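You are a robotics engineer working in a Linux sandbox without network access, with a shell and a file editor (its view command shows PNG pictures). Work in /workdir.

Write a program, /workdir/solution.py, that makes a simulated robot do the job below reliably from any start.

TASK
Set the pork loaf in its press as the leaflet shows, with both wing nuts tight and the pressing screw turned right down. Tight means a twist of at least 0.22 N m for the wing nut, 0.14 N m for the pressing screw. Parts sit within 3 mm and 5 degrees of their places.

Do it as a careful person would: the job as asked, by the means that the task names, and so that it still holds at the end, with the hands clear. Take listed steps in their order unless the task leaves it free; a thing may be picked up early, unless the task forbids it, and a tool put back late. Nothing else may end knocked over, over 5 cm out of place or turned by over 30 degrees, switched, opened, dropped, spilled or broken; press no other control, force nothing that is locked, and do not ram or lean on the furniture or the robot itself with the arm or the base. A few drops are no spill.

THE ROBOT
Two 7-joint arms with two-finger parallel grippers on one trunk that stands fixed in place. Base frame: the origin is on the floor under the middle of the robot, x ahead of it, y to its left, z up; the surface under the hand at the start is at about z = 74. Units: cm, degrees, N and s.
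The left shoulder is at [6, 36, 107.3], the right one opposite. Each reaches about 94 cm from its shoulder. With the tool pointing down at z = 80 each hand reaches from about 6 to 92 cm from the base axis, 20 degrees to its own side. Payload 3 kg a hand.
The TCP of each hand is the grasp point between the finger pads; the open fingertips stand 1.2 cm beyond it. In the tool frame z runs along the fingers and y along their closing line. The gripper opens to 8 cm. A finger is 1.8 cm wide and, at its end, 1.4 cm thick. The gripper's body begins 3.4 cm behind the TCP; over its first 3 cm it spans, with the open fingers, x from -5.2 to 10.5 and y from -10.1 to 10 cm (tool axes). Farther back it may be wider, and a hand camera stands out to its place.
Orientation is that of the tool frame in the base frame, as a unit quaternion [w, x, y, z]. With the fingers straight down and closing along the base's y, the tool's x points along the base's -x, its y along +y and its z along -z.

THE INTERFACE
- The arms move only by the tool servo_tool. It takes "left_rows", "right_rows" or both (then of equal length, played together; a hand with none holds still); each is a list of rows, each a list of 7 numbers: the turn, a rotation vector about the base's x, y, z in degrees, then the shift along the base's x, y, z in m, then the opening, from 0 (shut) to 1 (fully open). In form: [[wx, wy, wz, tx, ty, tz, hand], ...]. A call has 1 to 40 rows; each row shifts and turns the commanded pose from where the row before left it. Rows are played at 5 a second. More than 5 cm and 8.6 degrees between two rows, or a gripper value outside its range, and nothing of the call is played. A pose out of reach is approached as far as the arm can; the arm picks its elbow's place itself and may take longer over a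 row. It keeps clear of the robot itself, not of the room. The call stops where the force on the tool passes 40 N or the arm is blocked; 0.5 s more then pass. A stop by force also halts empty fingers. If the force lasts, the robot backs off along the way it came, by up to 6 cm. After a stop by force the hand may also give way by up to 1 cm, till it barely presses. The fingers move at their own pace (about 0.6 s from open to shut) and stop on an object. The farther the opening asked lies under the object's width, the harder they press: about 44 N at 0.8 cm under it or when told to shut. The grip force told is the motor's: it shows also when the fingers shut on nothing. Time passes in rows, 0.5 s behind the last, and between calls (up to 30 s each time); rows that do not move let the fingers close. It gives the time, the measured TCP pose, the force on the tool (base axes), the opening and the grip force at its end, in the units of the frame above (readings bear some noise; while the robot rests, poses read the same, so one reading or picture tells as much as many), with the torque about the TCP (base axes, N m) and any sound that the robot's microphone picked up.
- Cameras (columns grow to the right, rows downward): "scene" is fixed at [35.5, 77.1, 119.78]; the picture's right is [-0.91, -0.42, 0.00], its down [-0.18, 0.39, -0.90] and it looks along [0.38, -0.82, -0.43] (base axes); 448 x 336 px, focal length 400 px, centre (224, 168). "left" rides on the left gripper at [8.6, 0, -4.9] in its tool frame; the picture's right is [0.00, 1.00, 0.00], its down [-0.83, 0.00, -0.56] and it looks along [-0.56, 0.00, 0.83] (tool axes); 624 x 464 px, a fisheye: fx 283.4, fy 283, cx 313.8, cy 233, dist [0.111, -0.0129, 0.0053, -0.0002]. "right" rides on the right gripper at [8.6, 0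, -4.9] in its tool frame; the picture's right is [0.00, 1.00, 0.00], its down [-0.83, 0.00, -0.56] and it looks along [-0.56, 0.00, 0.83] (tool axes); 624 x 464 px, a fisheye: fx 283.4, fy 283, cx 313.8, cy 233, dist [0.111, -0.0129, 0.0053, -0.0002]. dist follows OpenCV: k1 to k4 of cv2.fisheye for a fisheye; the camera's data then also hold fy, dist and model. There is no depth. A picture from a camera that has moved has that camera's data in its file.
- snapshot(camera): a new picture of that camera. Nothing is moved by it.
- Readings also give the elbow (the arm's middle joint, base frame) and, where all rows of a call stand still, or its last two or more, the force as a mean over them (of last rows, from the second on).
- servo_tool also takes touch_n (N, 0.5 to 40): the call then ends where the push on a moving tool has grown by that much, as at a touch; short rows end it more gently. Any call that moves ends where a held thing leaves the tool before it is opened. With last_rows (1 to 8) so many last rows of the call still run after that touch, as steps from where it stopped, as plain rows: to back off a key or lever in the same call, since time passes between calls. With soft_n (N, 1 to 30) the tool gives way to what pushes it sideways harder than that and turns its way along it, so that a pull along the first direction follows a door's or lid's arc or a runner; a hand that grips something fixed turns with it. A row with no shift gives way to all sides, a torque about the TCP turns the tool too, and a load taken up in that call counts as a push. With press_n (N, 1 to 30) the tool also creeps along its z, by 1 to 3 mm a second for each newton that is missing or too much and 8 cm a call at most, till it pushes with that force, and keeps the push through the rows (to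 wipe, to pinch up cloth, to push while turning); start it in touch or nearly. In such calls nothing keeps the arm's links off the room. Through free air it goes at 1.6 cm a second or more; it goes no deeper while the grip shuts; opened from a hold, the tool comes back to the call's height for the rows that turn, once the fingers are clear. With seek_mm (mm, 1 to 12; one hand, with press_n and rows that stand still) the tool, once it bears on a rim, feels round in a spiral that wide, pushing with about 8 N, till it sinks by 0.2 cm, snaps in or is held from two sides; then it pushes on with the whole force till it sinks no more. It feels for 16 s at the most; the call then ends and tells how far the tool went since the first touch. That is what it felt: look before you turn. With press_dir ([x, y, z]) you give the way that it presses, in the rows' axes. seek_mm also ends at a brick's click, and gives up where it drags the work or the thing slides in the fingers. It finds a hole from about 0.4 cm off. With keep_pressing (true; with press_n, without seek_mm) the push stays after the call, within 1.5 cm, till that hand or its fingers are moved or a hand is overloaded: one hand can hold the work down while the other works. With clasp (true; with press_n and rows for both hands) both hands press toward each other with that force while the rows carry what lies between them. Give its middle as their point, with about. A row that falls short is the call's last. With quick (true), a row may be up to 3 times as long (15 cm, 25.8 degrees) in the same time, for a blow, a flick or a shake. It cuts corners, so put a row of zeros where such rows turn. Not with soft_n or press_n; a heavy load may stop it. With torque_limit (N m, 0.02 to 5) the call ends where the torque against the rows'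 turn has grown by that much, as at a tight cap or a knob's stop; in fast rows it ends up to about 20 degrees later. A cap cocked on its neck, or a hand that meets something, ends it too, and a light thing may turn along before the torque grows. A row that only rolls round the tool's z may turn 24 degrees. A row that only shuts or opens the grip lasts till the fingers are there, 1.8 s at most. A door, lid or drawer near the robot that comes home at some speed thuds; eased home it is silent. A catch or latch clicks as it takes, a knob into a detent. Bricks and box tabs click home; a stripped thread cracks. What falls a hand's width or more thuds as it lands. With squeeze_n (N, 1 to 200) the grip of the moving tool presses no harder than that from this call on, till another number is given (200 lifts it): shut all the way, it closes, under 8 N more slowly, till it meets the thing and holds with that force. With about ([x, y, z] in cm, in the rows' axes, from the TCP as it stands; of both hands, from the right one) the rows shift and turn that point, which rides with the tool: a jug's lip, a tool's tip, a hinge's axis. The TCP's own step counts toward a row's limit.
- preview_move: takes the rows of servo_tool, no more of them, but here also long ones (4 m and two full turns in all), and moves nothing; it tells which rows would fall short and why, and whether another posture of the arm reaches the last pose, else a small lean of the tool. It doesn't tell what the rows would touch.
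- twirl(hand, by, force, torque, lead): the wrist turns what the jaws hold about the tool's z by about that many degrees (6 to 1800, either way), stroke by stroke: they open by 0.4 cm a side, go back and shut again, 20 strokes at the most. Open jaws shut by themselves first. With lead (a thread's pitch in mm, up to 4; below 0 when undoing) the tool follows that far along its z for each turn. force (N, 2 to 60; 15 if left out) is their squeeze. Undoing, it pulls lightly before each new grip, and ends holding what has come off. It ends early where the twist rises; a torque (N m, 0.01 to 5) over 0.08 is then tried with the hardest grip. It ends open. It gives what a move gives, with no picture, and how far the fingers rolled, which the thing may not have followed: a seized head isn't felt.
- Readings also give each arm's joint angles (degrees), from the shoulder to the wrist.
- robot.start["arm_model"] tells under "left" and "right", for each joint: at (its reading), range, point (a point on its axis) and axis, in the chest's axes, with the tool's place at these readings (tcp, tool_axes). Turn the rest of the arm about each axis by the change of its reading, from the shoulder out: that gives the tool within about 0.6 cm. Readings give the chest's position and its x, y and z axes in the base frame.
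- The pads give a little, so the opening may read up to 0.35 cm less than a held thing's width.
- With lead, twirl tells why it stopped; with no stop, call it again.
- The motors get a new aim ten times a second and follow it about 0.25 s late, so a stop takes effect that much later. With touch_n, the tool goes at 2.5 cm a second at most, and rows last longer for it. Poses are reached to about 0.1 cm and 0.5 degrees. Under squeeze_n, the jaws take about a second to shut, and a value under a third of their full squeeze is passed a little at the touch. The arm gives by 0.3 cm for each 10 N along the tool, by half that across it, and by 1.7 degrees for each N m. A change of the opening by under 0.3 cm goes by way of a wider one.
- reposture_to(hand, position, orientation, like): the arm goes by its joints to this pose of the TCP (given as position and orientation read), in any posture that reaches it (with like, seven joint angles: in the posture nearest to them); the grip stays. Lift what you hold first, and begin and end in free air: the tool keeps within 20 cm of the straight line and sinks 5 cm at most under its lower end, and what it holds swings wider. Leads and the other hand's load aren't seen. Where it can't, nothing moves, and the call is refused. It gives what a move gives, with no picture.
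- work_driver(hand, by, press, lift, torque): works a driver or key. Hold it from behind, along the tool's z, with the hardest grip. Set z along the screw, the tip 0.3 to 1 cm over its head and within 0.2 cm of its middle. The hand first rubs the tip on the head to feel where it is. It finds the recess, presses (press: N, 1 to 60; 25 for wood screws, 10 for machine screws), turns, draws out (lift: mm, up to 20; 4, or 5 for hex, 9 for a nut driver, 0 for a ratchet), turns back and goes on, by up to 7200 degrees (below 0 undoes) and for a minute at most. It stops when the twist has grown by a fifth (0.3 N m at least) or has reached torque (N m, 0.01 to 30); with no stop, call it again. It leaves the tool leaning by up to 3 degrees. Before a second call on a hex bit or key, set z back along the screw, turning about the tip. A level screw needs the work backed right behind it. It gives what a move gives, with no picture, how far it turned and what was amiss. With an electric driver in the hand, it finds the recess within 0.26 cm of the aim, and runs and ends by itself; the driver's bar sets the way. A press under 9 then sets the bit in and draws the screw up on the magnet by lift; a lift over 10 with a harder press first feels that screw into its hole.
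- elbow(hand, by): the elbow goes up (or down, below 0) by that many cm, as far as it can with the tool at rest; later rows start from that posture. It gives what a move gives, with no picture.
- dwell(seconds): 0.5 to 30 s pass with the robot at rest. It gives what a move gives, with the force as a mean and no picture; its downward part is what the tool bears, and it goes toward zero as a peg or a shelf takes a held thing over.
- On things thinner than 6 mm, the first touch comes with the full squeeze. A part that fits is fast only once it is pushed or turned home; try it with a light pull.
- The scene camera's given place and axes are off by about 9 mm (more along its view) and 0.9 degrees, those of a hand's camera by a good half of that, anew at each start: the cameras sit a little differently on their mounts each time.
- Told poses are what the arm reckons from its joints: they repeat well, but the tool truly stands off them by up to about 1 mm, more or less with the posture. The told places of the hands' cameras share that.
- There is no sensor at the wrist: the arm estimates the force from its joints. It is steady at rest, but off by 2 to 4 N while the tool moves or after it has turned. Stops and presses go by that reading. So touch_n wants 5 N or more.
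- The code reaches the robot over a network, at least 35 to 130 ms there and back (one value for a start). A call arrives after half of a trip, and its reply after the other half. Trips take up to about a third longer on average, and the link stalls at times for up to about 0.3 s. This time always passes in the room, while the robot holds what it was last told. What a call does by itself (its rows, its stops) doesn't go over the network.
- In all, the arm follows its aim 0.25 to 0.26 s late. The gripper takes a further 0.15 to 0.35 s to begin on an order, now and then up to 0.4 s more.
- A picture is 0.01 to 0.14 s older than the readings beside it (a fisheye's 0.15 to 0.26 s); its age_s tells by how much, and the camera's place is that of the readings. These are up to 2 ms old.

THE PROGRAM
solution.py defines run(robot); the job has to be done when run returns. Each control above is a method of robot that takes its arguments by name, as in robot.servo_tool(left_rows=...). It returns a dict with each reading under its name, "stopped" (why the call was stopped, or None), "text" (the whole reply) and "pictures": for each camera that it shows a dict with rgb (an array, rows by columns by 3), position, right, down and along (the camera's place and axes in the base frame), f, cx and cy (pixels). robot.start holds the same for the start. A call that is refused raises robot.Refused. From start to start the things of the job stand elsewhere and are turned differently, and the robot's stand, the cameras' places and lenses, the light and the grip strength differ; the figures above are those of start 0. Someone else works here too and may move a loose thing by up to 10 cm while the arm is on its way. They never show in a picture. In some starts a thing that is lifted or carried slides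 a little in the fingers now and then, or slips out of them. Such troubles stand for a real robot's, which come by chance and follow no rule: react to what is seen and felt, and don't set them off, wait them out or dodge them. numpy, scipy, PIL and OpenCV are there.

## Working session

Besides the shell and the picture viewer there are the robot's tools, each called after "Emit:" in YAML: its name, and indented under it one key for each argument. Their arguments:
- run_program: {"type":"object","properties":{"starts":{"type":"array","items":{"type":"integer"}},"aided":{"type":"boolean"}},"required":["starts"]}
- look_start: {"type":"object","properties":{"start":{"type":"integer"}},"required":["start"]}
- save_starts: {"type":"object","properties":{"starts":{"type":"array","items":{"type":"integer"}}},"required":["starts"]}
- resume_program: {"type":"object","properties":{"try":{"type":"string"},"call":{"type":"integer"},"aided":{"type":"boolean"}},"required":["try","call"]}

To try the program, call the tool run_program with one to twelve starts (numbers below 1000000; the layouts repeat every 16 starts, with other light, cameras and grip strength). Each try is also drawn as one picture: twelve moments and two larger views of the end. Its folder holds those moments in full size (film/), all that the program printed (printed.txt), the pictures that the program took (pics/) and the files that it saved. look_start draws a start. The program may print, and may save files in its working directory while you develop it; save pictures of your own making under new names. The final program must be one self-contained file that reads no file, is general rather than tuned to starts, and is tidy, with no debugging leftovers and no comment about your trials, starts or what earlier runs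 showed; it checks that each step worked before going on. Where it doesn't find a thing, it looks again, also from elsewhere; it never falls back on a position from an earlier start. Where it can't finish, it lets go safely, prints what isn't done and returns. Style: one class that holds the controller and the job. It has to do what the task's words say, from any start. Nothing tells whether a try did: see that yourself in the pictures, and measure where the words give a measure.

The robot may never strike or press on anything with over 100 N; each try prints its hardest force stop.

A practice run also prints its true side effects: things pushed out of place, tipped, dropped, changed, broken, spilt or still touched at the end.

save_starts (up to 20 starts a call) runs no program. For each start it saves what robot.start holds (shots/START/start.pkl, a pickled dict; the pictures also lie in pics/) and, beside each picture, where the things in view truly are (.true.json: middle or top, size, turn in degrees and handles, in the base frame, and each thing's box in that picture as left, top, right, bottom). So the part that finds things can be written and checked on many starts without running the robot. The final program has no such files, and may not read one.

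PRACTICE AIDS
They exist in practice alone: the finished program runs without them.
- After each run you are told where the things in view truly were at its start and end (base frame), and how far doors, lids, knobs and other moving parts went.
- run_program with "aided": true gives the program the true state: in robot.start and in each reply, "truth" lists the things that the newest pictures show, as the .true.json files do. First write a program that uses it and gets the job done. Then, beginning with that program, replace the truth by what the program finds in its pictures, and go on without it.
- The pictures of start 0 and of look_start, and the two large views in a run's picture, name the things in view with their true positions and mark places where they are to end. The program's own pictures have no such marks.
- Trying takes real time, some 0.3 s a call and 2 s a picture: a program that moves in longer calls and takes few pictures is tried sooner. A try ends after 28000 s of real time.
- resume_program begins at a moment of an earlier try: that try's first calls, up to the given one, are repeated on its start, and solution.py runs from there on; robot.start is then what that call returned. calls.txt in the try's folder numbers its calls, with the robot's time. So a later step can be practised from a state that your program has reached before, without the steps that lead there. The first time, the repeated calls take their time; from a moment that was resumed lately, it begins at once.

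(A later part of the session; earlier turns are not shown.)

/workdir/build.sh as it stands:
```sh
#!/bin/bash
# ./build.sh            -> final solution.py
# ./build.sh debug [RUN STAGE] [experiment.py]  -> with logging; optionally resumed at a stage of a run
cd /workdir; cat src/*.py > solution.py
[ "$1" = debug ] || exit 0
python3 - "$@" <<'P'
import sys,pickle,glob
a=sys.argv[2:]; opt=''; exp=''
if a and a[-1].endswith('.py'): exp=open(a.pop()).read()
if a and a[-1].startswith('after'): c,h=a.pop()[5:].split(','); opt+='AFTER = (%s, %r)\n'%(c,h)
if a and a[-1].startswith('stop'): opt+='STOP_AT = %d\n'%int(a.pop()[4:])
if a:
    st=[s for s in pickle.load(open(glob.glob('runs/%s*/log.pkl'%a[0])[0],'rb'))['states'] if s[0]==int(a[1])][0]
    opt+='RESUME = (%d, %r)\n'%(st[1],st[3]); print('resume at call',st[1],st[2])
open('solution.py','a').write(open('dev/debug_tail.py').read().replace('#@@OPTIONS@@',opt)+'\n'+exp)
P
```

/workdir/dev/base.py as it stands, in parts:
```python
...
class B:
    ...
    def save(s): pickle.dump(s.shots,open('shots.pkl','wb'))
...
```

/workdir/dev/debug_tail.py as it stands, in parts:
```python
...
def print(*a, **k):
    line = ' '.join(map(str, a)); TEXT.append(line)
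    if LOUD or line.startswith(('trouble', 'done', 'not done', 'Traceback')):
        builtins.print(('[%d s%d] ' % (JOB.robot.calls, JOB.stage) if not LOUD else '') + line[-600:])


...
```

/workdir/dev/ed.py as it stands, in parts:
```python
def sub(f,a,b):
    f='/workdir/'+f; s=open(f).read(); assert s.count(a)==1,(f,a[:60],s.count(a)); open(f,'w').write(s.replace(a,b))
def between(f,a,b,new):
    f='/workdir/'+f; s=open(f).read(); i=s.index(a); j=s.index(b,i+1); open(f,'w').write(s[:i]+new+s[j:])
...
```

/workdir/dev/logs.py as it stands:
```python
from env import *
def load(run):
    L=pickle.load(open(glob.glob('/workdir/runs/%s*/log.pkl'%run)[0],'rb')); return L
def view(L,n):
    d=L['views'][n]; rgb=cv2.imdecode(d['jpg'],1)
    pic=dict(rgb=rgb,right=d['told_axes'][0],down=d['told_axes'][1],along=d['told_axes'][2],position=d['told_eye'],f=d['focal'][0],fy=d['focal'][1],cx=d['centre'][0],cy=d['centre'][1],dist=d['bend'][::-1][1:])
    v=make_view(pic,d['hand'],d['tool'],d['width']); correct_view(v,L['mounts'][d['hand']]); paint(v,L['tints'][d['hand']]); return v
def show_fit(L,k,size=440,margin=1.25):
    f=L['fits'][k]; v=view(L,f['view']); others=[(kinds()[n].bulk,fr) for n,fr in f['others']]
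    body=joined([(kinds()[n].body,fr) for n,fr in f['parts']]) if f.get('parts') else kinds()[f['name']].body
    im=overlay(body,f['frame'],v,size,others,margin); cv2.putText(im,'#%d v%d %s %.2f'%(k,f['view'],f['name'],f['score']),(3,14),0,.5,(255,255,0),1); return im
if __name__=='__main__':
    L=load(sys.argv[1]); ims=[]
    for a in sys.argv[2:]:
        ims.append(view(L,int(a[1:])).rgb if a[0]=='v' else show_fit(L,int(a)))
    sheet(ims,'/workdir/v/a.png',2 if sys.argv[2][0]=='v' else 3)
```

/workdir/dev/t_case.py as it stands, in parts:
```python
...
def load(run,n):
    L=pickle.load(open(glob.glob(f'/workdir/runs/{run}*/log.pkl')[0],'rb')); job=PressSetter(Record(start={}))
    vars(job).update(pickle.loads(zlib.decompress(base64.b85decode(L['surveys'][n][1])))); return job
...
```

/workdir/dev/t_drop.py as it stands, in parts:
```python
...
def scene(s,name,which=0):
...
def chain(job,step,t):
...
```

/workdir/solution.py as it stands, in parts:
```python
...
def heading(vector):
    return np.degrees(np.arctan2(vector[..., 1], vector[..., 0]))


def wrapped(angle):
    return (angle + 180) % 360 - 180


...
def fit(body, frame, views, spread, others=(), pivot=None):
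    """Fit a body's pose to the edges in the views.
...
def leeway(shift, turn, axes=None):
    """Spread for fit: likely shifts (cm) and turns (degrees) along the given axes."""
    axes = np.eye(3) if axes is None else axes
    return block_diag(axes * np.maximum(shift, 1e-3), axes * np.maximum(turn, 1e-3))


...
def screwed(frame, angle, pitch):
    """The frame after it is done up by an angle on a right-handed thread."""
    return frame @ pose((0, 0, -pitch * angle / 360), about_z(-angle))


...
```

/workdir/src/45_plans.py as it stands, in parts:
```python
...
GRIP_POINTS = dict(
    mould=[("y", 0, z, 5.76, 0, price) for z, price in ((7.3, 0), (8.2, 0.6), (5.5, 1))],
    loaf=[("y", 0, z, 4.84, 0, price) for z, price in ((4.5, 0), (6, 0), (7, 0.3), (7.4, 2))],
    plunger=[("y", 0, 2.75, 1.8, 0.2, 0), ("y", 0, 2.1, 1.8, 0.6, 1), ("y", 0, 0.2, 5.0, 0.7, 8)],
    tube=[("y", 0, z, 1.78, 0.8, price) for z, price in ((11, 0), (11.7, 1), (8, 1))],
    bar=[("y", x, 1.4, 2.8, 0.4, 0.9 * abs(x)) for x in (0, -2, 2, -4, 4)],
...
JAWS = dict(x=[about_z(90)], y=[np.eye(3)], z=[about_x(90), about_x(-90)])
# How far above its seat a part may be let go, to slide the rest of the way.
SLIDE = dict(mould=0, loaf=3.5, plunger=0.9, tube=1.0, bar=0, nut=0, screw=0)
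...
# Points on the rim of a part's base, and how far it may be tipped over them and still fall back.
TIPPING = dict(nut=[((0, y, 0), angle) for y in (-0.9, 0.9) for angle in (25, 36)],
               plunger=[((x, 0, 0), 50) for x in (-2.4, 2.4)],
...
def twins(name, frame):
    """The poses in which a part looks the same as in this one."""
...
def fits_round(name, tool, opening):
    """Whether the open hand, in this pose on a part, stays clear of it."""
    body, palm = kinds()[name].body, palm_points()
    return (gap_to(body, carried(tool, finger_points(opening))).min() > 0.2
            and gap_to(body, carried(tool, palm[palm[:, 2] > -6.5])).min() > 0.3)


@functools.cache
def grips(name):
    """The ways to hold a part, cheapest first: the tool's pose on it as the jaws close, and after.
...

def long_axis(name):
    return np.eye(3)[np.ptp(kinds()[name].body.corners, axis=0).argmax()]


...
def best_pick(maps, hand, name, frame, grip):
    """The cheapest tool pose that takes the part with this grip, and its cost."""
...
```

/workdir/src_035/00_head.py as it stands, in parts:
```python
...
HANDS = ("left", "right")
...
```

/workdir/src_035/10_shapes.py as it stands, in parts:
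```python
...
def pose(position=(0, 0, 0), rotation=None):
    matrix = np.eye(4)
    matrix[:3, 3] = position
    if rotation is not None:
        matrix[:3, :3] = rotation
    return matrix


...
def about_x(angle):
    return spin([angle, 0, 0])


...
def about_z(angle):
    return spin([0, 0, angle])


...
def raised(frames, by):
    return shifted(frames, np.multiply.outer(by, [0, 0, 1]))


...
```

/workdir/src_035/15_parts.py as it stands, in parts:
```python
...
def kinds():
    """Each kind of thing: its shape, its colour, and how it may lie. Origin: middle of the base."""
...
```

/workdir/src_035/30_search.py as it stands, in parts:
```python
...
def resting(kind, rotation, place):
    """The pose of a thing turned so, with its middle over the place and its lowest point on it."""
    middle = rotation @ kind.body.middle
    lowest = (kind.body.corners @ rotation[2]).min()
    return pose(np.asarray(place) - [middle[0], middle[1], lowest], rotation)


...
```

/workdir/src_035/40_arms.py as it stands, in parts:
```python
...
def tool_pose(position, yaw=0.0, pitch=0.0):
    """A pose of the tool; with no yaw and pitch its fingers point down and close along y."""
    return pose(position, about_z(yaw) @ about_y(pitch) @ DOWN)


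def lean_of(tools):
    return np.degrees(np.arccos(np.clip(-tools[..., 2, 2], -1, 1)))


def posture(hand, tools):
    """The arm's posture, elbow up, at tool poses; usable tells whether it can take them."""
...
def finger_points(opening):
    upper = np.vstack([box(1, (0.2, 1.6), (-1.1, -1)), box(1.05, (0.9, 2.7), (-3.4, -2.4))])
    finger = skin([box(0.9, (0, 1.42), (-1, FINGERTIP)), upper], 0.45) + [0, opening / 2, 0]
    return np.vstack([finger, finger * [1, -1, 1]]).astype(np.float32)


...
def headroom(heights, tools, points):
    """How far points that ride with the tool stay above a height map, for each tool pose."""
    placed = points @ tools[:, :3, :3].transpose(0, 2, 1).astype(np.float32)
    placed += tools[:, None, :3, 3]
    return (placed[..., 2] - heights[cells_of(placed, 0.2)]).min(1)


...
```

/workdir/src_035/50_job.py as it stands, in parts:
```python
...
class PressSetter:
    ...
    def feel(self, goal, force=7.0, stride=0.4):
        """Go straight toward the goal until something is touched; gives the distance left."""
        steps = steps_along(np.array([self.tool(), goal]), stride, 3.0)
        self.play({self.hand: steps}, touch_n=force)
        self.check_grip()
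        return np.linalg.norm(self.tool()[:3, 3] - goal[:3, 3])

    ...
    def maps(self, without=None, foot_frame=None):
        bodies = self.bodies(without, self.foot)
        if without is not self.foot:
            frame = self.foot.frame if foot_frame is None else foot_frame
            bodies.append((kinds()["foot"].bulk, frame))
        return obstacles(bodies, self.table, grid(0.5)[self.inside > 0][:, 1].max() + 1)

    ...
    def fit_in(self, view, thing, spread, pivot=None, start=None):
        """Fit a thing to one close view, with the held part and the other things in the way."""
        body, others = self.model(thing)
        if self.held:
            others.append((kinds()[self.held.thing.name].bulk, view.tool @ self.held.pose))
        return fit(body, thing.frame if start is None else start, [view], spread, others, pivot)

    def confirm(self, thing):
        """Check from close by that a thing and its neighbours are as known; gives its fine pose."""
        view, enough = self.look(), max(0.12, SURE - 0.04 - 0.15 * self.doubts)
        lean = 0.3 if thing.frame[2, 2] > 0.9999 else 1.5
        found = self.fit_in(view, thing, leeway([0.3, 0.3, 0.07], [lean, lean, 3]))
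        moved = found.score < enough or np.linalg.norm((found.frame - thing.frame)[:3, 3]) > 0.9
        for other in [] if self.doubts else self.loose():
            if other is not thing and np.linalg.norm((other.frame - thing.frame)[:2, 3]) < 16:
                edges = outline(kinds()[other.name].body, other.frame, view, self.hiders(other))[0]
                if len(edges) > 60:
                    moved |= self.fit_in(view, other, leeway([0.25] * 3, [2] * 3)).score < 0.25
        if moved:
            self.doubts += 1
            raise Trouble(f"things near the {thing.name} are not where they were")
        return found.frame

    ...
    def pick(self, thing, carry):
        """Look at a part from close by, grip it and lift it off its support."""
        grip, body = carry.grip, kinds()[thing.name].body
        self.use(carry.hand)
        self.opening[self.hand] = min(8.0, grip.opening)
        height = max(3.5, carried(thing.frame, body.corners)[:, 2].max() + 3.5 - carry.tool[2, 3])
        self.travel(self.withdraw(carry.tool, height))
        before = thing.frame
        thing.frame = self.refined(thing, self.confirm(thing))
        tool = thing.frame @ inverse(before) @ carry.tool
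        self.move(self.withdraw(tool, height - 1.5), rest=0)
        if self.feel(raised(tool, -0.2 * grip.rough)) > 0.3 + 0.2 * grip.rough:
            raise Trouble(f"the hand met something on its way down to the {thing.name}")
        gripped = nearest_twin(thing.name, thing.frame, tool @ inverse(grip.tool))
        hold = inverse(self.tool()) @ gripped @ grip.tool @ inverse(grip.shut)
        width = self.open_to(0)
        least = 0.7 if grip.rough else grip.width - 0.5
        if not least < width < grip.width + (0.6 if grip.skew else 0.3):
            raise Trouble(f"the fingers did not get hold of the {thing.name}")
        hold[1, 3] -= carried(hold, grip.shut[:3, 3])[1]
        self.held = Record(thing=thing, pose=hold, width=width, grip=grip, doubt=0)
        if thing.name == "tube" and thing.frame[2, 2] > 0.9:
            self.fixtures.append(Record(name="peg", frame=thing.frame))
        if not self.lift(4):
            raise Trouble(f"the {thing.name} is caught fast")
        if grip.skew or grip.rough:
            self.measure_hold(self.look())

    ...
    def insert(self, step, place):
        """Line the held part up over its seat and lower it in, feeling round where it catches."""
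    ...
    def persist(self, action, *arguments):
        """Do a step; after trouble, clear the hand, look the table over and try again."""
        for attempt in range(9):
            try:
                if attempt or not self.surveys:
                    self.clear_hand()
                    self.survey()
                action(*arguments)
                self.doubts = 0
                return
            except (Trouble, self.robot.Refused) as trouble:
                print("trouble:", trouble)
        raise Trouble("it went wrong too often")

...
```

```bash
cd /workdir && python - <<'E'
import sys; sys.path.insert(0,'dev')
from ed import *
P='src/45_plans.py'
between(P,'''@functools.cache
def grips(name):''','def long_axis','''def approaches(name, axis):
    """The pitches and skews of the tool that are tried at a grip point."""
    pitches = range(-170, 181, 10)
    if name == "bar":
        return itertools.product(range(-30, 31, 10), (0, -11, 11, -21, 21))
    if name == "nut" and axis == "x":   # lying, it rolls onto one wing, which slanting fingers miss
        return [*((pitch, 0) for pitch in pitches if not 40 < abs(pitch) < 80),
                *itertools.product((-90, 90), (-NUT_ROLL, NUT_ROLL))]
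    return itertools.product(pitches, (0, -31, 31) if axis == "z" else (0,))


@functools.cache
def grips(name):
    """The ways to hold a part, cheapest first: the tool's pose on it as the jaws close, and after.

    A skew grip is good only for moving it aside. Only a nut held by its faces squares up in it.
    """
    ways = []
    for axis, x, z, width, spare, price in GRIP_POINTS[name]:
        for jaws, (pitch, skew), play in itertools.product(
                JAWS[axis], approaches(name, axis), (1.5, 0.8)):
            square = pose((x, 0, z), jaws) @ tool_pose((0, 0, 0), 0, pitch)
            tool = square @ pose(rotation=about_x(skew))
            opening = round(width + play + abs(skew) / 50, 1)
            if fits_round(name, tool, opening):
                more = abs(skew) / 4 + min(1, abs(pitch) / 50) + 2 * (1.5 - play)
                ways.append(Record(tool=tool, shut=square if axis == "z" else tool, width=width,
                                   opening=opening, skew=skew, rough=False, spare=spare,
                                   price=price + more))
    return sorted(ways, key=lambda way: way.price)


''')
sub(P,'''TIPPING = dict(nut=[((0, y, 0), angle) for y in (-0.9, 0.9) for angle in (25, 36)],''','''TIPPING = dict(nut=[(about_z(roll) @ (0, y, 0), 36)
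                    for y in (-0.9, 0.9) for roll in (0, -NUT_ROLL, NUT_ROLL)],''')
sub(P,'''# How far above its seat a part may be let go''','''NUT_ROLL = 20                   # how far a nut on its side rolls until a wing is down
# How far above its seat a part may be let go''')
sub(J,'''        if self.feel(raised(tool, -0.2 * grip.rough)) > 0.3 + 0.2 * grip.rough:
''','''        deeper = 0.3 if thing.name == "nut" and thing.frame[2, 2] < 0.5 else 0.2 * grip.rough
        if self.feel(raised(tool, -deeper)) > 0.3 + deeper:
''')
sub(J,'for attempt in range(9):','for attempt in range(14):')
E
cd dev && (OMP_NUM_THREADS=1 timeout 100 python t_drop.py nut 3 2 90 > /tmp/b.txt 2>&1 &  OMP_NUM_THREADS=1 timeout 100 python t_drop.py nut 3 1 121 > /tmp/a.txt 2>&1; wait); cat /tmp/a.txt /tmp/b.txt; head -2 ../runs/040_start56/calls.txt; wc -l ../runs/040_start56/calls.txt; grep -n " 6[5-6][0-9]\.[0-9] s" ../runs/040_start56/calls.txt | head -12
```

```text
0 [ 70.7 -35.1  76. ] 28s r9/10 c54 T90 r0.7 w1.5 > r0/54 c28 T36 r0.3 w4.2 > l10/10 c1 T0 w4.2
1 [67.7 -2.2 76.6] 22s NONE pick50
2 [ 69.6 -34.4  76.1] 43s r0/0 c48 T90 r0.6 w1.5 > l10/44 c26 T36 w4.2 > r0/0 c0 T0 w4.2
nut 2 of 3
0 [ 55.3 -26.4  74.9] 26s r5/0 c42 T90 r0.6 w1.5 > r0/54 c28 T36 r0.3 w4.2 > l10/10 c1 T0 w4.2
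1 [ 59.3 -32.6  74.9] 30s r1/10 c41 T90 r0.7 w1.5 > l0/54 c27 T36 r0.3 w4.2 > l0/0 c0 T0 w4.2
1 2.0 s servo_tool
2 2.1 s snapshot
671 ../runs/040_start56/calls.txt
310:310 655.8 s servo_tool
311:311 658.0 s servo_tool
312:312 659.5 s servo_tool
313:313 661.7 s servo_tool
314:314 665.6 s servo_tool
315:315 668.2 s servo_tool
316:316 668.3 s snapshot
317:317 668.5 s snapshot
```

```bash
cd /workdir/dev && cat > /tmp/t.py <<'E'
import sys; sys.path.insert(0,'/workdir/dev')
from t_drop import *
L=pickle.load(open('/workdir/runs/040_start56/log.pkl','rb'))
for k in (1,4,8,14):
    f=L['fits'][k]; print(k,'roll start %.1f fit %.1f'%tuple(np.degrees(np.arcsin(F[2,0])) for F in (f['start'],f['frame'])), f['frame'][:3,3])
job,step,t=scene(8,'nut',1); m=job.maps(t)
for roll in (20,17,23):
  F=resting(kinds()['nut'],about_z(30)@about_x(90)@about_z(roll),[58,0,74])
  print(roll,F[2,3],[(g.skew,g.opening,round(g.price,1),[round(float(best_pick(m,h,'nut',F,g)[1]),1) for h in HANDS]) for g in grips('nut') if abs(g.skew)==20 and best_pick(m,'right','nut',F,g)[1]<99])
t.frame=F=resting(kinds()['nut'],about_z(30)@about_x(90)@about_z(20),[58,0,74]); print(chain(job,step,t))
E
OMP_NUM_THREADS=1 timeout 120 python /tmp/t.py
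```

```text
1 roll start 20.2 fit 18.1 [ 60.5  -29.53  75.79]
4 roll start -5.4 fit -10.7 [58.07 -0.72 74.87]
8 roll start 16.0 fit 16.4 [53.63  4.49 74.83]
14 roll start 16.8 fit 17.4 [58.46  7.01 74.93]
20 74.9249746775568 []
17 74.89999785815962 []
23 75.02304643758701 []
(True, ['l10/10 c40 T90 r0.7 w1.5', 'r10/44 c25 T36 w4.2', 'l0/0 c0 T0 w4.2'])
```

```bash
cd /workdir/dev && cat > /tmp/t.py <<'E'
import sys; sys.path.insert(0,'/workdir/dev')
from t_drop import *
job,step,t=scene(8,'nut',1); m=job.maps(t)
for yaw in (30,90,200):
  F=resting(kinds()['nut'],about_z(yaw)@about_x(90)@about_z(19),[57,-3,74])
  for g in grips('nut'):
    if abs(g.skew)==20 and g.price<6.5:
        T=twins('nut',F)@g.tool
        print(yaw,g.skew,g.opening,lean_of(T).round(),[posture(h,T).usable for h in HANDS],headroom(m.widened[1],T,finger_points(g.opening)).round(2),[round(float(best_pick(m,h,'nut',F,g)[1]),1) for h in HANDS])
E
OMP_NUM_THREADS=1 timeout 120 python /tmp/t.py
```

```text
30 -20 6.1 [141.  39.] [array([False,  True]), array([False, False])] [-5.36 -2.82] [inf, inf]
30 20 6.1 [179.   1.] [array([False,  True]), array([False,  True])] [-2.6  -0.35] [2.1, 2.2]
30 -20 6.1 [  1. 179.] [array([False, False]), array([ True, False])] [-0.35 -2.6 ] [inf, 2.1]
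30 20 6.1 [ 39. 141.] [array([ True, False]), array([False, False])] [-2.82 -5.36] [inf, inf]
90 -20 6.1 [141.  39.] [array([False,  True]), array([False, False])] [-5.36 -2.82] [inf, inf]
90 20 6.1 [179.   1.] [array([False,  True]), array([False,  True])] [-3.66 -0.35] [1.7, 1.7]
90 -20 6.1 [  1. 179.] [array([ True, False]), array([ True, False])] [-0.35 -3.66] [inf, inf]
90 20 6.1 [ 39. 141.] [array([ True, False]), array([False, False])] [-2.82 -5.36] [inf, inf]
200 -20 6.1 [141.  39.] [array([False, False]), array([False,  True])] [-5.36 -2.82] [inf, inf]
200 20 6.1 [179.   1.] [array([False, False]), array([False,  True])] [-2.6  -0.35] [inf, 2.1]
200 -20 6.1 [  1. 179.] [array([ True, False]), array([ True, False])] [-0.35 -2.6 ] [2.0, 2.2]
200 20 6.1 [ 39. 141.] [array([ True, False]), array([ True, False])] [-2.82 -5.36] [inf, inf]
```

```bash
cd /workdir/dev && cat > /tmp/t.py <<'E'
import sys; sys.path.insert(0,'/workdir/dev')
from t_drop import *
job,step,t=scene(8,'nut',1); m=job.maps(t)
t.frame=F=resting(kinds()['nut'],about_z(int(sys.argv[1]))@about_x(90)@about_z(int(sys.argv[2])),[57,-4,74]); t0=time.time(); print(chain(job,step,t),time.time()-t0)
E
(OMP_NUM_THREADS=1 timeout 100 python /tmp/t.py 30 17 & OMP_NUM_THREADS=1 timeout 100 python /tmp/t.py 200 -20; wait)
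```

```text
(True, ['l0/54 c32 T36 r0.3 w4.2', 'l0/0 c0 T0 w4.2']) 9.85468077659607
(True, ['r3/54 c34 T36 r0.3 w4.2', 'l0/0 c0 T0 w4.2']) 10.308442831039429
```

```bash
cd /workdir && ./build.sh debug dev/x_from.py
```

```text
(no output)
```

Emit:
resume_program:
  try: "040_start56"
  call: 313
  aided: true

```text
start 56: the program ran to its end; ended at 795 s after 63 calls; force stops 0; side effects: none; picture: runs/041_start56/film.png
truly, at the start (base frame, cm): press foot middle [75.1, 9.1, 82.0], turned -87.0 degrees; steel mould middle [63.7, 17.3, 78.5], turned -180.0 degrees; wrapped pork loaf middle [82.3, 50.8, 78.7], turned 74.0 degrees; press plunger middle [59.8, 4.0, 75.5], turned -37.0 degrees; cross bar middle [53.7, -16.9, 75.3], turned 81.0 degrees; spacer tube middle [63.0, 28.7, 80.8], turned -95.0 degrees; spacer tube middle [74.9, 27.6, 80.8], turned -95.0 degrees; wing nut middle [64.1, -24.6, 75.9], turned -83.0 degrees; wing nut middle [60.0, -28.6, 75.9], turned -157.0 degrees; pressing screw middle [65.7, -18.9, 77.8], turned -167.0 degrees; bamboo board middle [69.9, 38.6, 75.9], turned -95.0 degrees; bamboo board middle [70.1, -23.9, 75.7], turned -83.0 degrees; leaflet middle [98.1, 10.4, 87.3], turned -85.0 degrees
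truly, at the end (base frame, cm): press foot middle [70.4, 4.9, 82.0], turned -85.0 degrees; steel mould middle [70.5, 4.9, 79.7], turned 5.0 degrees; press plunger middle [70.6, 4.8, 84.5], turned -60.0 degrees; cross bar middle [70.5, 4.9, 87.8], turned 94.0 degrees; spacer tube middle [69.9, 11.9, 81.2], turned -103.0 degrees; spacer tube middle [71.0, -2.0, 81.2], turned -81.0 degrees; wing nut middle [69.9, 11.9, 90.3], turned 9.0 degrees; wing nut middle [71.0, -2.0, 89.5], turned 118.0 degrees; pressing screw middle [65.8, -19.4, 77.8], turned -165.0 degrees; leaflet middle [98.1, 10.4, 87.3], turned -85.0 degrees; bamboo board middle [69.9, 38.6, 75.9], turned -95.0 degrees; bamboo board middle [70.2, -24.3, 75.7], turned -82.0 degrees
```

```bash
cd /workdir; ./build.sh; grep -v "elbow [lr]" runs/041_start56/log.txt | sed 's/F\[.*Tz//; s/  */ /g' | cut -c1-150 | head -60
```

```text
[32 t702] survey v0 41s table 74.00 boa[ 70. -23.7 74.6] boa[70. 38.7 74.6] lea[98.5 10.6 87.3] foo[70.5 5. 82. ] nut[ 59.3 -29.6 75.7]T90 scr[ 65.7 -
[32 t702] TRUTH [([59.4, -29.7, 75.7], [4.2, 1.8, 2.3]), ([71.0, -2.1, 89.5], [4.2, 1.8, 2.3])]
[32 t702] == stage 1 install nut
[32 t702] pick nut right cost 32.7 lean 2 grip [0. 0. 1.85] 4.15 skew 20 final False
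 fit#0 v14 nut 0.62 d[ 0.07 -0.07 0.01] r[-0.3 -0.3 0.9]
[36 t738] play {'touch_n': 7.0} r p[ 58.79 -29.83 76.12] 0.37 w6.08 
[37 t740] shut r p[ 58.78 -29.82 76.1 ] 0.22 w4.03 G33
[38 t744] play {'touch_n': 15.0} r p[ 58.72 -29.81 80.03] -0.08 w4.03 
 fit#1 v15 hold nut first 0.46 best 0.66 of 49 d[-0.09 -0.02 -0.07]
[39 t744] picked r p[ 58.72 -29.81 80.03] -0.08 w4.03
 fit#2 v16 hold nut first 0.69 best 0.70 of 4 d[-0.03 -0.07 -0.08]
[43 t753] play {'touch_n': 7.0} r p[57.92 -4.08 77.91] -0.11 w4.03 
[43 t753] letgo nut part [57.54 -3.2 76.28] seat [57.5 -3. 74. ] r p[57.92 -4.08 77.91] -0.11 w4.03
[45 t756] pick nut left cost 0.4 lean 0 grip [0. 0. 1.85] 4.15 skew 0 final True
 fit#3 v17 nut 0.43 d[0.23 0.05 0.04] r[-0.1 -0. -0.6]
[50 t771] play {'touch_n': 7.0} l p[57.75 -2.95 75.89] 0.06 w5.70 
[51 t772] shut l p[57.75 -2.96 75.87] -0.01 w4.00 G33
[52 t776] play {'touch_n': 15.0} l p[57.77 -3.02 79.97] -0.19 w4.00 
[52 t776] picked l p[57.77 -3.02 79.97] -0.19 w4.00
 fit#4 v18 hold nut first 0.52 best 0.54 of 49 d[ 0.02 0.05 -0.17]
 fit#5 v18 foot 0.71 d[ 0.11 -0.16 0.02] r[-0.1 0.2 0.1]
[54 t780] aim [70.06 11.8 89.16] n 259 hold [0.02 0.05 1.72] part [-0.16 0.23 3.92] lean 0.6
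 fit#6 v19 hold nut first 0.52 best 0.54 of 49 d[ 0.05 0. -0.02]
 fit#7 v19 foot 0.72 d[ 0.06 -0.17 0.02] r[-0.1 0.2 -0.4]
[56 t782] aim [70.06 11.81 89.16] n 257 hold [0.07 0.05 1.7 ] part [-0.01 0.01 1.85] lean 0.6
[58 t787] play {'touch_n': 8.0} l p[70.1 11.69 91.87] -0.10 w4.00 stopped in row 5 (left hand): the force on the tool changed by as much as was asked;
[59 t790] play {'press_n': 9, 'seek_mm': 3, 'press_dir': [0, 0, -1]} l p[69.99 11.88 91.02] 0.10 w3.97 stopped in row 1 (left hand): it sank and bears
[60 t792] play {'touch_n': 8.0} l p[69.99 11.88 91.02] -0.01 w3.97 stopped in row 4 (left hand): the force on the tool changed by as much as was asked
[60 t792] letgo nut part [69.97 11.98 89.32] seat [70.06 11.81 89.16] l p[69.99 11.88 91.02] -0.01 w3.97
 fit#8 v20 nut 0.39 d[-0.02 0.08 0.05] r[-0.5 0.4 -0.3]
 fit#9 v20 foot 0.72 d[ 0.07 -0.13 0.01] r[-0. 0.2 -0.5]
[63 t795] end, cpu 53
```

```bash
cd /workdir && python - <<'E'
import sys; sys.path.insert(0,'dev')
from ed import *
sub(J,'''        lean = 0.3 if thing.frame[2, 2] > 0.9999 else 1.5
        found = self.fit_in(view, thing, leeway([0.3, 0.3, 0.07], [lean, lean, 3]))
''','''        upright = thing.frame[2, 2] > 0.9999
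        spread = leeway([0.3, 0.3, 0.07], [0.3, 0.3, 3] if upright else [1.5, 1.5, 3])
        found = max((self.fit_in(view, thing, spread, start=screwed(thing.frame, turn, 0))
                     for turn in ((0, -18, 18) if upright and thing.name == "nut" else (0,))),
                    key=lambda found: found.score)
''')
E
./build.sh; awk 'length>100' solution.py | wc -l; python -c "import ast;ast.parse(open('solution.py').read())"; cd dev; cat > /tmp/t.py <<'E'
import sys; sys.path.insert(0,'/workdir/dev')
from logs import *
exec(compile(open('/workdir/src/50_job.py').read(),'job','exec'))
for run,k in (('041',3),('040',23),('038',8)):
    L=load(run); f=L['fits'][k]; v=view(L,f['view'])
    for turn in (0,-18,18):
        r=fit(kinds()['nut'].body,screwed(f['start'],turn,0),[v],leeway([0.3,0.3,0.07],[.3,.3,3]))
        print(run,turn,'%.2f'%r.score,round(float(wrapped(heading(r.frame[:3,0])-heading(f['start'][:3,0])))),r.frame[:3,3].round(2))
E
OMP_NUM_THREADS=1 timeout 100 python /tmp/t.py; cd ..; rm -rf src_042; cp -r src src_042; cp solution.py solution_042.py
```

```text
0
041 0 0.43 -1 [57.73 -2.95 74.04]
041 -18 0.31 15 [57.72 -2.97 74.03]
041 18 0.70 -16 [57.75 -2.92 74.06]
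040 0 0.40 -2 [56.9   5.35 74.01]
040 -18 0.33 13 [56.89  5.37 74.02]
040 18 0.66 -18 [56.94  5.39 74.05]
038 0 0.70 0 [58.72 -3.23 74.04]
038 -18 0.43 14 [58.74 -3.22 74.05]
038 18 0.42 -18 [58.76 -3.22 74.03]
```

Emit:
run_program:
  starts: [59,60,61,63,66,67]

```text
start 59: the program ran to its end; ended at 1102 s after 568 calls; force stops 0; side effects: none; picture: runs/042_start59/film.png
truly, at the start (base frame, cm): press foot middle [71.4, -6.9, 82.0], turned -177.0 degrees; steel mould middle [78.6, 33.4, 79.3], turned -37.0 degrees; wrapped pork loaf middle [68.3, 29.0, 78.7], turned -53.0 degrees; press plunger middle [83.8, 17.3, 76.1], turned 167.0 degrees; cross bar middle [70.7, -34.7, 75.9], turned 68.0 degrees; spacer tube middle [64.4, 16.1, 80.8], turned -96.0 degrees; spacer tube middle [76.3, 14.9, 80.8], turned -96.0 degrees; wing nut middle [56.1, -23.7, 75.1], turned 148.0 degrees; wing nut middle [61.2, -37.7, 75.9], turned -169.0 degrees; pressing screw middle [55.1, -16.7, 77.0], turned -30.0 degrees; bamboo board middle [71.4, 26.0, 75.9], turned -96.0 degrees; bamboo board middle [71.0, -31.0, 75.7], turned -90.0 degrees
truly, at the end (base frame, cm): press foot middle [64.3, -3.7, 82.0], turned -180.0 degrees; steel mould middle [64.2, -3.8, 79.7], turned -128.0 degrees; press plunger middle [64.3, -3.7, 84.5], turned 169.0 degrees; cross bar middle [64.3, -3.7, 87.8], turned 0.0 degrees; spacer tube middle [71.3, -3.6, 81.2], turned -73.0 degrees; spacer tube middle [57.3, -3.8, 81.2], turned -103.0 degrees; wing nut middle [71.3, -3.6, 89.5], turned 147.0 degrees; wing nut middle [57.3, -3.7, 89.5], turned 134.0 degrees; pressing screw middle [64.3, -3.7, 89.0], turned -19.0 degrees; bamboo board middle [71.0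, -31.0, 75.7], turned -90.0 degrees; bamboo board middle [71.4, 26.0, 75.9], turned -96.0 degrees
done: the loaf is in the press, and the nuts and the screw are tight

start 60: the program ran to its end; ended at 1022 s after 511 calls; force stops 0; side effects: none; picture: runs/042_start60/film.png
truly, at the start (base frame, cm): press foot middle [71.0, -2.6, 82.0], turned -35.0 degrees; steel mould middle [57.3, 26.2, 79.0], turned 105.0 degrees; wrapped pork loaf middle [83.3, 33.3, 78.7], turned -111.0 degrees; press plunger middle [70.5, 40.1, 76.3], turned -51.0 degrees; cross bar middle [70.9, -36.9, 75.4], turned 60.0 degrees; spacer tube middle [65.0, 20.1, 80.8], turned -96.0 degrees; spacer tube middle [76.9, 18.8, 80.8], turned -96.0 degrees; wing nut middle [59.3, -35.3, 75.9], turned 5.0 degrees; wing nut middle [62.7, -51.1, 75.1], turned -144.0 degrees; pressing screw middle [61.1, -23.9, 77.8], turned 144.0 degrees; bamboo board middle [71.0, -31.0, 75.7], turned -90.0 degrees
truly, at the end (base frame, cm): press foot middle [65.7, -0.2, 82.0], turned -39.0 degrees; steel mould middle [65.7, -0.3, 79.7], turned 31.0 degrees; press plunger middle [65.6, -0.3, 84.5], turned -10.0 degrees; cross bar middle [65.7, -0.2, 87.8], turned 141.0 degrees; spacer tube middle [71.1, -4.6, 81.2], turned -129.0 degrees; spacer tube middle [60.2, 4.2, 81.2], turned -121.0 degrees; wing nut middle [71.1, -4.7, 89.5], turned -56.0 degrees; wing nut middle [60.2, 4.2, 89.5], turned -49.0 degrees; pressing screw middle [65.7, -0.2, 89.0], turned 81.0 degrees; bamboo board middle [71.0, -31.0, 75.7], turned -90.0 degrees; bamboo board middle [72.1, 29.9, 75.9], turned -96.0 degrees
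done: the loaf is in the press, and the nuts and the screw are tight

start 61: the program ran to its end; ended at 890 s after 468 calls; force stops 0; side effects: none; picture: runs/042_start61/film.png
truly, at the start (base frame, cm): press foot middle [76.4, 7.4, 82.0], turned 9.0 degrees; steel mould middle [83.1, 39.5, 79.0], turned -109.0 degrees; wrapped pork loaf middle [69.2, 48.4, 78.7], turned 86.0 degrees; press plunger middle [59.4, 4.8, 75.5], turned 79.0 degrees; cross bar middle [71.9, -39.5, 75.7], turned -89.0 degrees; spacer tube middle [64.3, 23.8, 80.8], turned -84.0 degrees; spacer tube middle [76.2, 25.1, 80.8], turned -84.0 degrees; wing nut middle [55.3, -30.4, 75.1], turned 134.0 degrees; wing nut middle [61.9, -46.1, 75.1], turned -42.0 degrees; pressing screw middle [67.9, -17.9, 77.8], turned 6.0 degrees; bamboo board middle [69.1, 34.9, 75.9], turned -84.0 degrees; bamboo board middle [71.0, -26.0, 75.7], turned -90.0 degrees
truly, at the end (base frame, cm): press foot middle [69.1, 4.0, 82.0], turned -36.0 degrees; steel mould middle [69.0, 4.0, 79.7], turned -176.0 degrees; press plunger middle [69.0, 4.0, 84.5], turned 38.0 degrees; cross bar middle [69.1, 4.0, 87.8], turned -37.0 degrees; spacer tube middle [63.5, 8.1, 81.2], turned -89.0 degrees; spacer tube middle [74.7, -0.2, 81.2], turned -27.0 degrees; wing nut middle [63.4, 8.1, 89.5], turned 144.0 degrees; wing nut middle [74.7, -0.2, 89.5], turned -109.0 degrees; pressing screw middle [73.0, 13.4, 74.9], turned 164.0 degrees
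trouble: things near the foot are not where they were
trouble: the screw is not seen to sit where it should
trouble: the right arm did not get where it was sent
trouble: the right arm did not get where it was sent
trouble: the right arm did not get where it was sent
trouble: the right arm did not get where it was sent
trouble: the right arm did not get where it was sent
trouble: the right arm did not get where it was sent
trouble: the right arm did not get where it was sent
trouble: the right arm did not get where it was sent
trouble: the right arm did not get where it was sent
trouble: the right arm did not get where it was sent
trouble: the right arm did not get where it was sent
trouble: the right arm did not get where it was sent
trouble: the right arm did not get where it was sent
trouble: the right arm did not get where it was sent
trouble: the right arm did not get where it was sent
not done: put the screw in place; tighten the screw; move the hands clear

start 63: the program ran to its end; ended at 1251 s after 619 calls; force stops 0; side effects: none; picture: runs/042_start63/film.png
truly, at the start (base frame, cm): press foot middle [68.6, 2.2, 82.0], turned -148.0 degrees; steel mould middle [76.3, 26.9, 79.3], turned 97.0 degrees; wrapped pork loaf middle [83.7, 28.6, 78.7], turned -95.0 degrees; press plunger middle [54.7, 25.1, 75.5], turned -140.0 degrees; cross bar middle [82.0, -27.1, 75.8], turned -106.0 degrees; spacer tube middle [67.4, 20.7, 80.8], turned -88.0 degrees; spacer tube middle [79.4, 21.1, 80.8], turned -88.0 degrees; wing nut middle [70.3, -22.1, 75.9], turned -65.0 degrees; wing nut middle [66.4, -31.5, 75.9], turned 178.0 degrees; pressing screw middle [56.9, -18.2, 77.0], turned 97.0 degrees; bamboo board middle [71.0, -26.0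, 75.7], turned -90.0 degrees; bamboo board middle [73.1, 31.4, 75.9], turned -88.0 degrees
truly, at the end (base frame, cm): press foot middle [68.6, 2.3, 82.0], turned -148.0 degrees; steel mould middle [68.8, 2.3, 79.7], turned 109.0 degrees; press plunger middle [68.8, 2.3, 84.5], turned 174.0 degrees; cross bar middle [68.6, 2.3, 87.8], turned -148.0 degrees; spacer tube middle [74.6, 5.9, 81.2], turned -92.0 degrees; spacer tube middle [62.7, -1.5, 81.2], turned -110.0 degrees; wing nut middle [62.7, -1.5, 89.5], turned -59.0 degrees; wing nut middle [74.5, 6.0, 89.5], turned 76.0 degrees; pressing screw middle [68.6, 2.3, 89.0], turned 109.0 degrees; bamboo board middle [71.0, -26.0, 75.7], turned -90.0 degrees; bamboo board middle [73.1, 31.4, 75.9], turned -88.0 degrees
trouble: the arm was stopped: stopped in row 11 (left hand): the held thing left the tool; the commanded pose is now the measured one
trouble: the arm was stopped: stopped in row 7 (right hand): the held thing left the tool; the commanded pose is now the measured one
done: the loaf is in the press, and the nuts and the screw are tight

start 66: the program ran to its end; ended at 923 s after 464 calls; force stops 0; side effects: none; picture: runs/042_start66/film.png
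truly, at the start (base frame, cm): press foot middle [68.7, -2.9, 82.0], turned 168.0 degrees; steel mould middle [55.2, 32.2, 78.5], turned -164.0 degrees; wrapped pork loaf middle [83.3, 34.8, 78.7], turned -171.0 degrees; press plunger middle [68.1, 36.8, 76.3], turned 133.0 degrees; cross bar middle [73.2, -46.6, 75.7], turned 106.0 degrees; spacer tube middle [66.1, 17.2, 80.8], turned -93.0 degrees; spacer tube middle [78.1, 16.5, 80.8], turned -93.0 degrees; wing nut middle [62.4, -34.3, 75.9], turned 81.0 degrees; wing nut middle [65.7, -38.7, 75.9], turned -112.0 degrees; pressing screw middle [64.6, -16.0, 77.8], turned 58.0 degrees; bamboo board middle [72.1, -32.4, 75.7], turned -97.0 degrees; bamboo board middle [72.7, 27.3, 75.9], turned -93.0 degrees
truly, at the end (base frame, cm): press foot middle [68.7, -2.8, 82.0], turned 168.0 degrees; steel mould middle [68.7, -2.8, 79.7], turned -173.0 degrees; press plunger middle [68.7, -2.7, 84.5], turned 120.0 degrees; cross bar middle [68.7, -2.8, 87.8], turned -12.0 degrees; spacer tube middle [75.6, -4.3, 81.2], turned -71.0 degrees; spacer tube middle [61.9, -1.4, 81.2], turned -106.0 degrees; wing nut middle [75.5, -4.3, 89.5], turned 120.0 degrees; wing nut middle [61.9, -1.4, 89.5], turned -54.0 degrees; pressing screw middle [68.7, -2.8, 89.0], turned 69.0 degrees; bamboo board middle [72.1, -32.4, 75.7], turned -97.0 degrees; bamboo board middle [72.7, 27.3, 75.9], turned -93.0 degrees
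done: the loaf is in the press, and the nuts and the screw are tight

start 67: the program ran to its end; ended at 909 s after 474 calls; force stops 0; side effects: none; picture: runs/042_start67/film.png
truly, at the start (base frame, cm): press foot middle [63.6, -1.2, 82.0], turned -87.0 degrees; steel mould middle [79.9, 26.3, 79.3], turned -35.0 degrees; wrapped pork loaf middle [82.8, 40.5, 78.7], turned -155.0 degrees; press plunger middle [62.4, 33.6, 76.3], turned -147.0 degrees; cross bar middle [55.4, -33.8, 75.1], turned 126.0 degrees; spacer tube middle [66.2, 17.9, 80.8], turned -86.0 degrees; spacer tube middle [78.2, 18.7, 80.8], turned -86.0 degrees; wing nut middle [69.6, -34.1, 75.9], turned -154.0 degrees; wing nut middle [68.0, -47.7, 75.9], turned -102.0 degrees; pressing screw middle [54.7, -19.8, 77.0], turned 168.0 degrees; bamboo board middle [70.4, -33.9, 75.7], turned -80.0 degrees
truly, at the end (base frame, cm): press foot middle [63.5, -1.2, 82.0], turned -87.0 degrees; steel mould middle [63.6, -1.3, 79.7], turned -115.0 degrees; press plunger middle [63.6, -1.4, 84.5], turned 130.0 degrees; cross bar middle [63.6, -1.2, 87.8], turned -87.0 degrees; spacer tube middle [63.2, 5.7, 81.2], turned -99.0 degrees; spacer tube middle [64.0, -8.2, 81.2], turned -101.0 degrees; wing nut middle [63.1, 5.8, 89.5], turned 130.0 degrees; wing nut middle [63.9, -8.2, 89.5], turned -62.0 degrees; pressing screw middle [63.6, -1.2, 89.0], turned -107.0 degrees; bamboo board middle [70.4, -33.9, 75.7], turned -80.0 degrees; bamboo board middle [71.5, 28.8, 75.9], turned -86.0 degrees
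done: the loaf is in the press, and the nuts and the screw are tight
```

```bash
cd /workdir; tail -75 runs/042_start61/calls.txt | awk 'p&&$4=="servo_tool"{printf "%s:%.1f ",$1,$2-p} $4=="snapshot"{printf "P%s ",$1} $4=="elbow"{printf "e "} {p=$2}'; echo; python - <<'E'
from PIL import Image
import json,glob
d='runs/042_start61/'
fs=sorted(glob.glob(d+'pics/*png'))[-5:]
for f in fs: print(f[-14:],json.load(open(f[:-3]+'json'))['position'])
ims=[Image.open(f).convert('RGB') for f in fs]+[Image.open(sorted(glob.glob(d+'film/*'))[-1]).convert('RGB').resize((624,464))]
W=Image.new('RGB',(624*3,464*2))
for i,im in enumerate(ims): W.paste(im,(624*(i%3),464*(i//3)))
W.save('/tmp/m.png')
E
```

```text
395:1.2 396:2.2 397:0.7 398:1.4 399:2.8 400:1.1 401:1.2 402:3.6 403:1.1 404:1.2 405:1.4 406:1.3 407:1.4 408:1.4 409:1.3 410:1.4 411:1.8 412:1.3 413:1.4 414:1.4 415:1.3 416:1.7 417:1.8 418:1.4 419:2.1 P420 421:2.9 P422 423:1.2 424:2.3 425:1.2 426:3.6 427:3.4 P428 429:2.6 P430 431:2.1 432:3.1 433:0.8 434:1.2 435:2.3 P436 437:1.5 438:1.0 439:1.0 440:1.5 441:1.1 442:1.2 443:1.1 444:1.2 445:1.0 446:1.2 447:0.7 448:1.0 449:0.8 450:1.0 451:0.7 452:1.2 453:0.7 454:1.0 455:0.8 456:0.9 457:0.8 458:1.0 459:0.8 460:0.9 461:0.8 462:1.0 463:0.7 464:1.0 465:0.7 466:1.0 467:4.8 e 
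/464_right.png [67.69, -5.18, 99.01]
/467_right.png [59.24, -18.7, 89.18]
/473_right.png [66.52, -4.07, 101.31]
/475_right.png [66.77, -2.29, 103.35]
/481_right.png [66.39, -2.49, 104.19]
```

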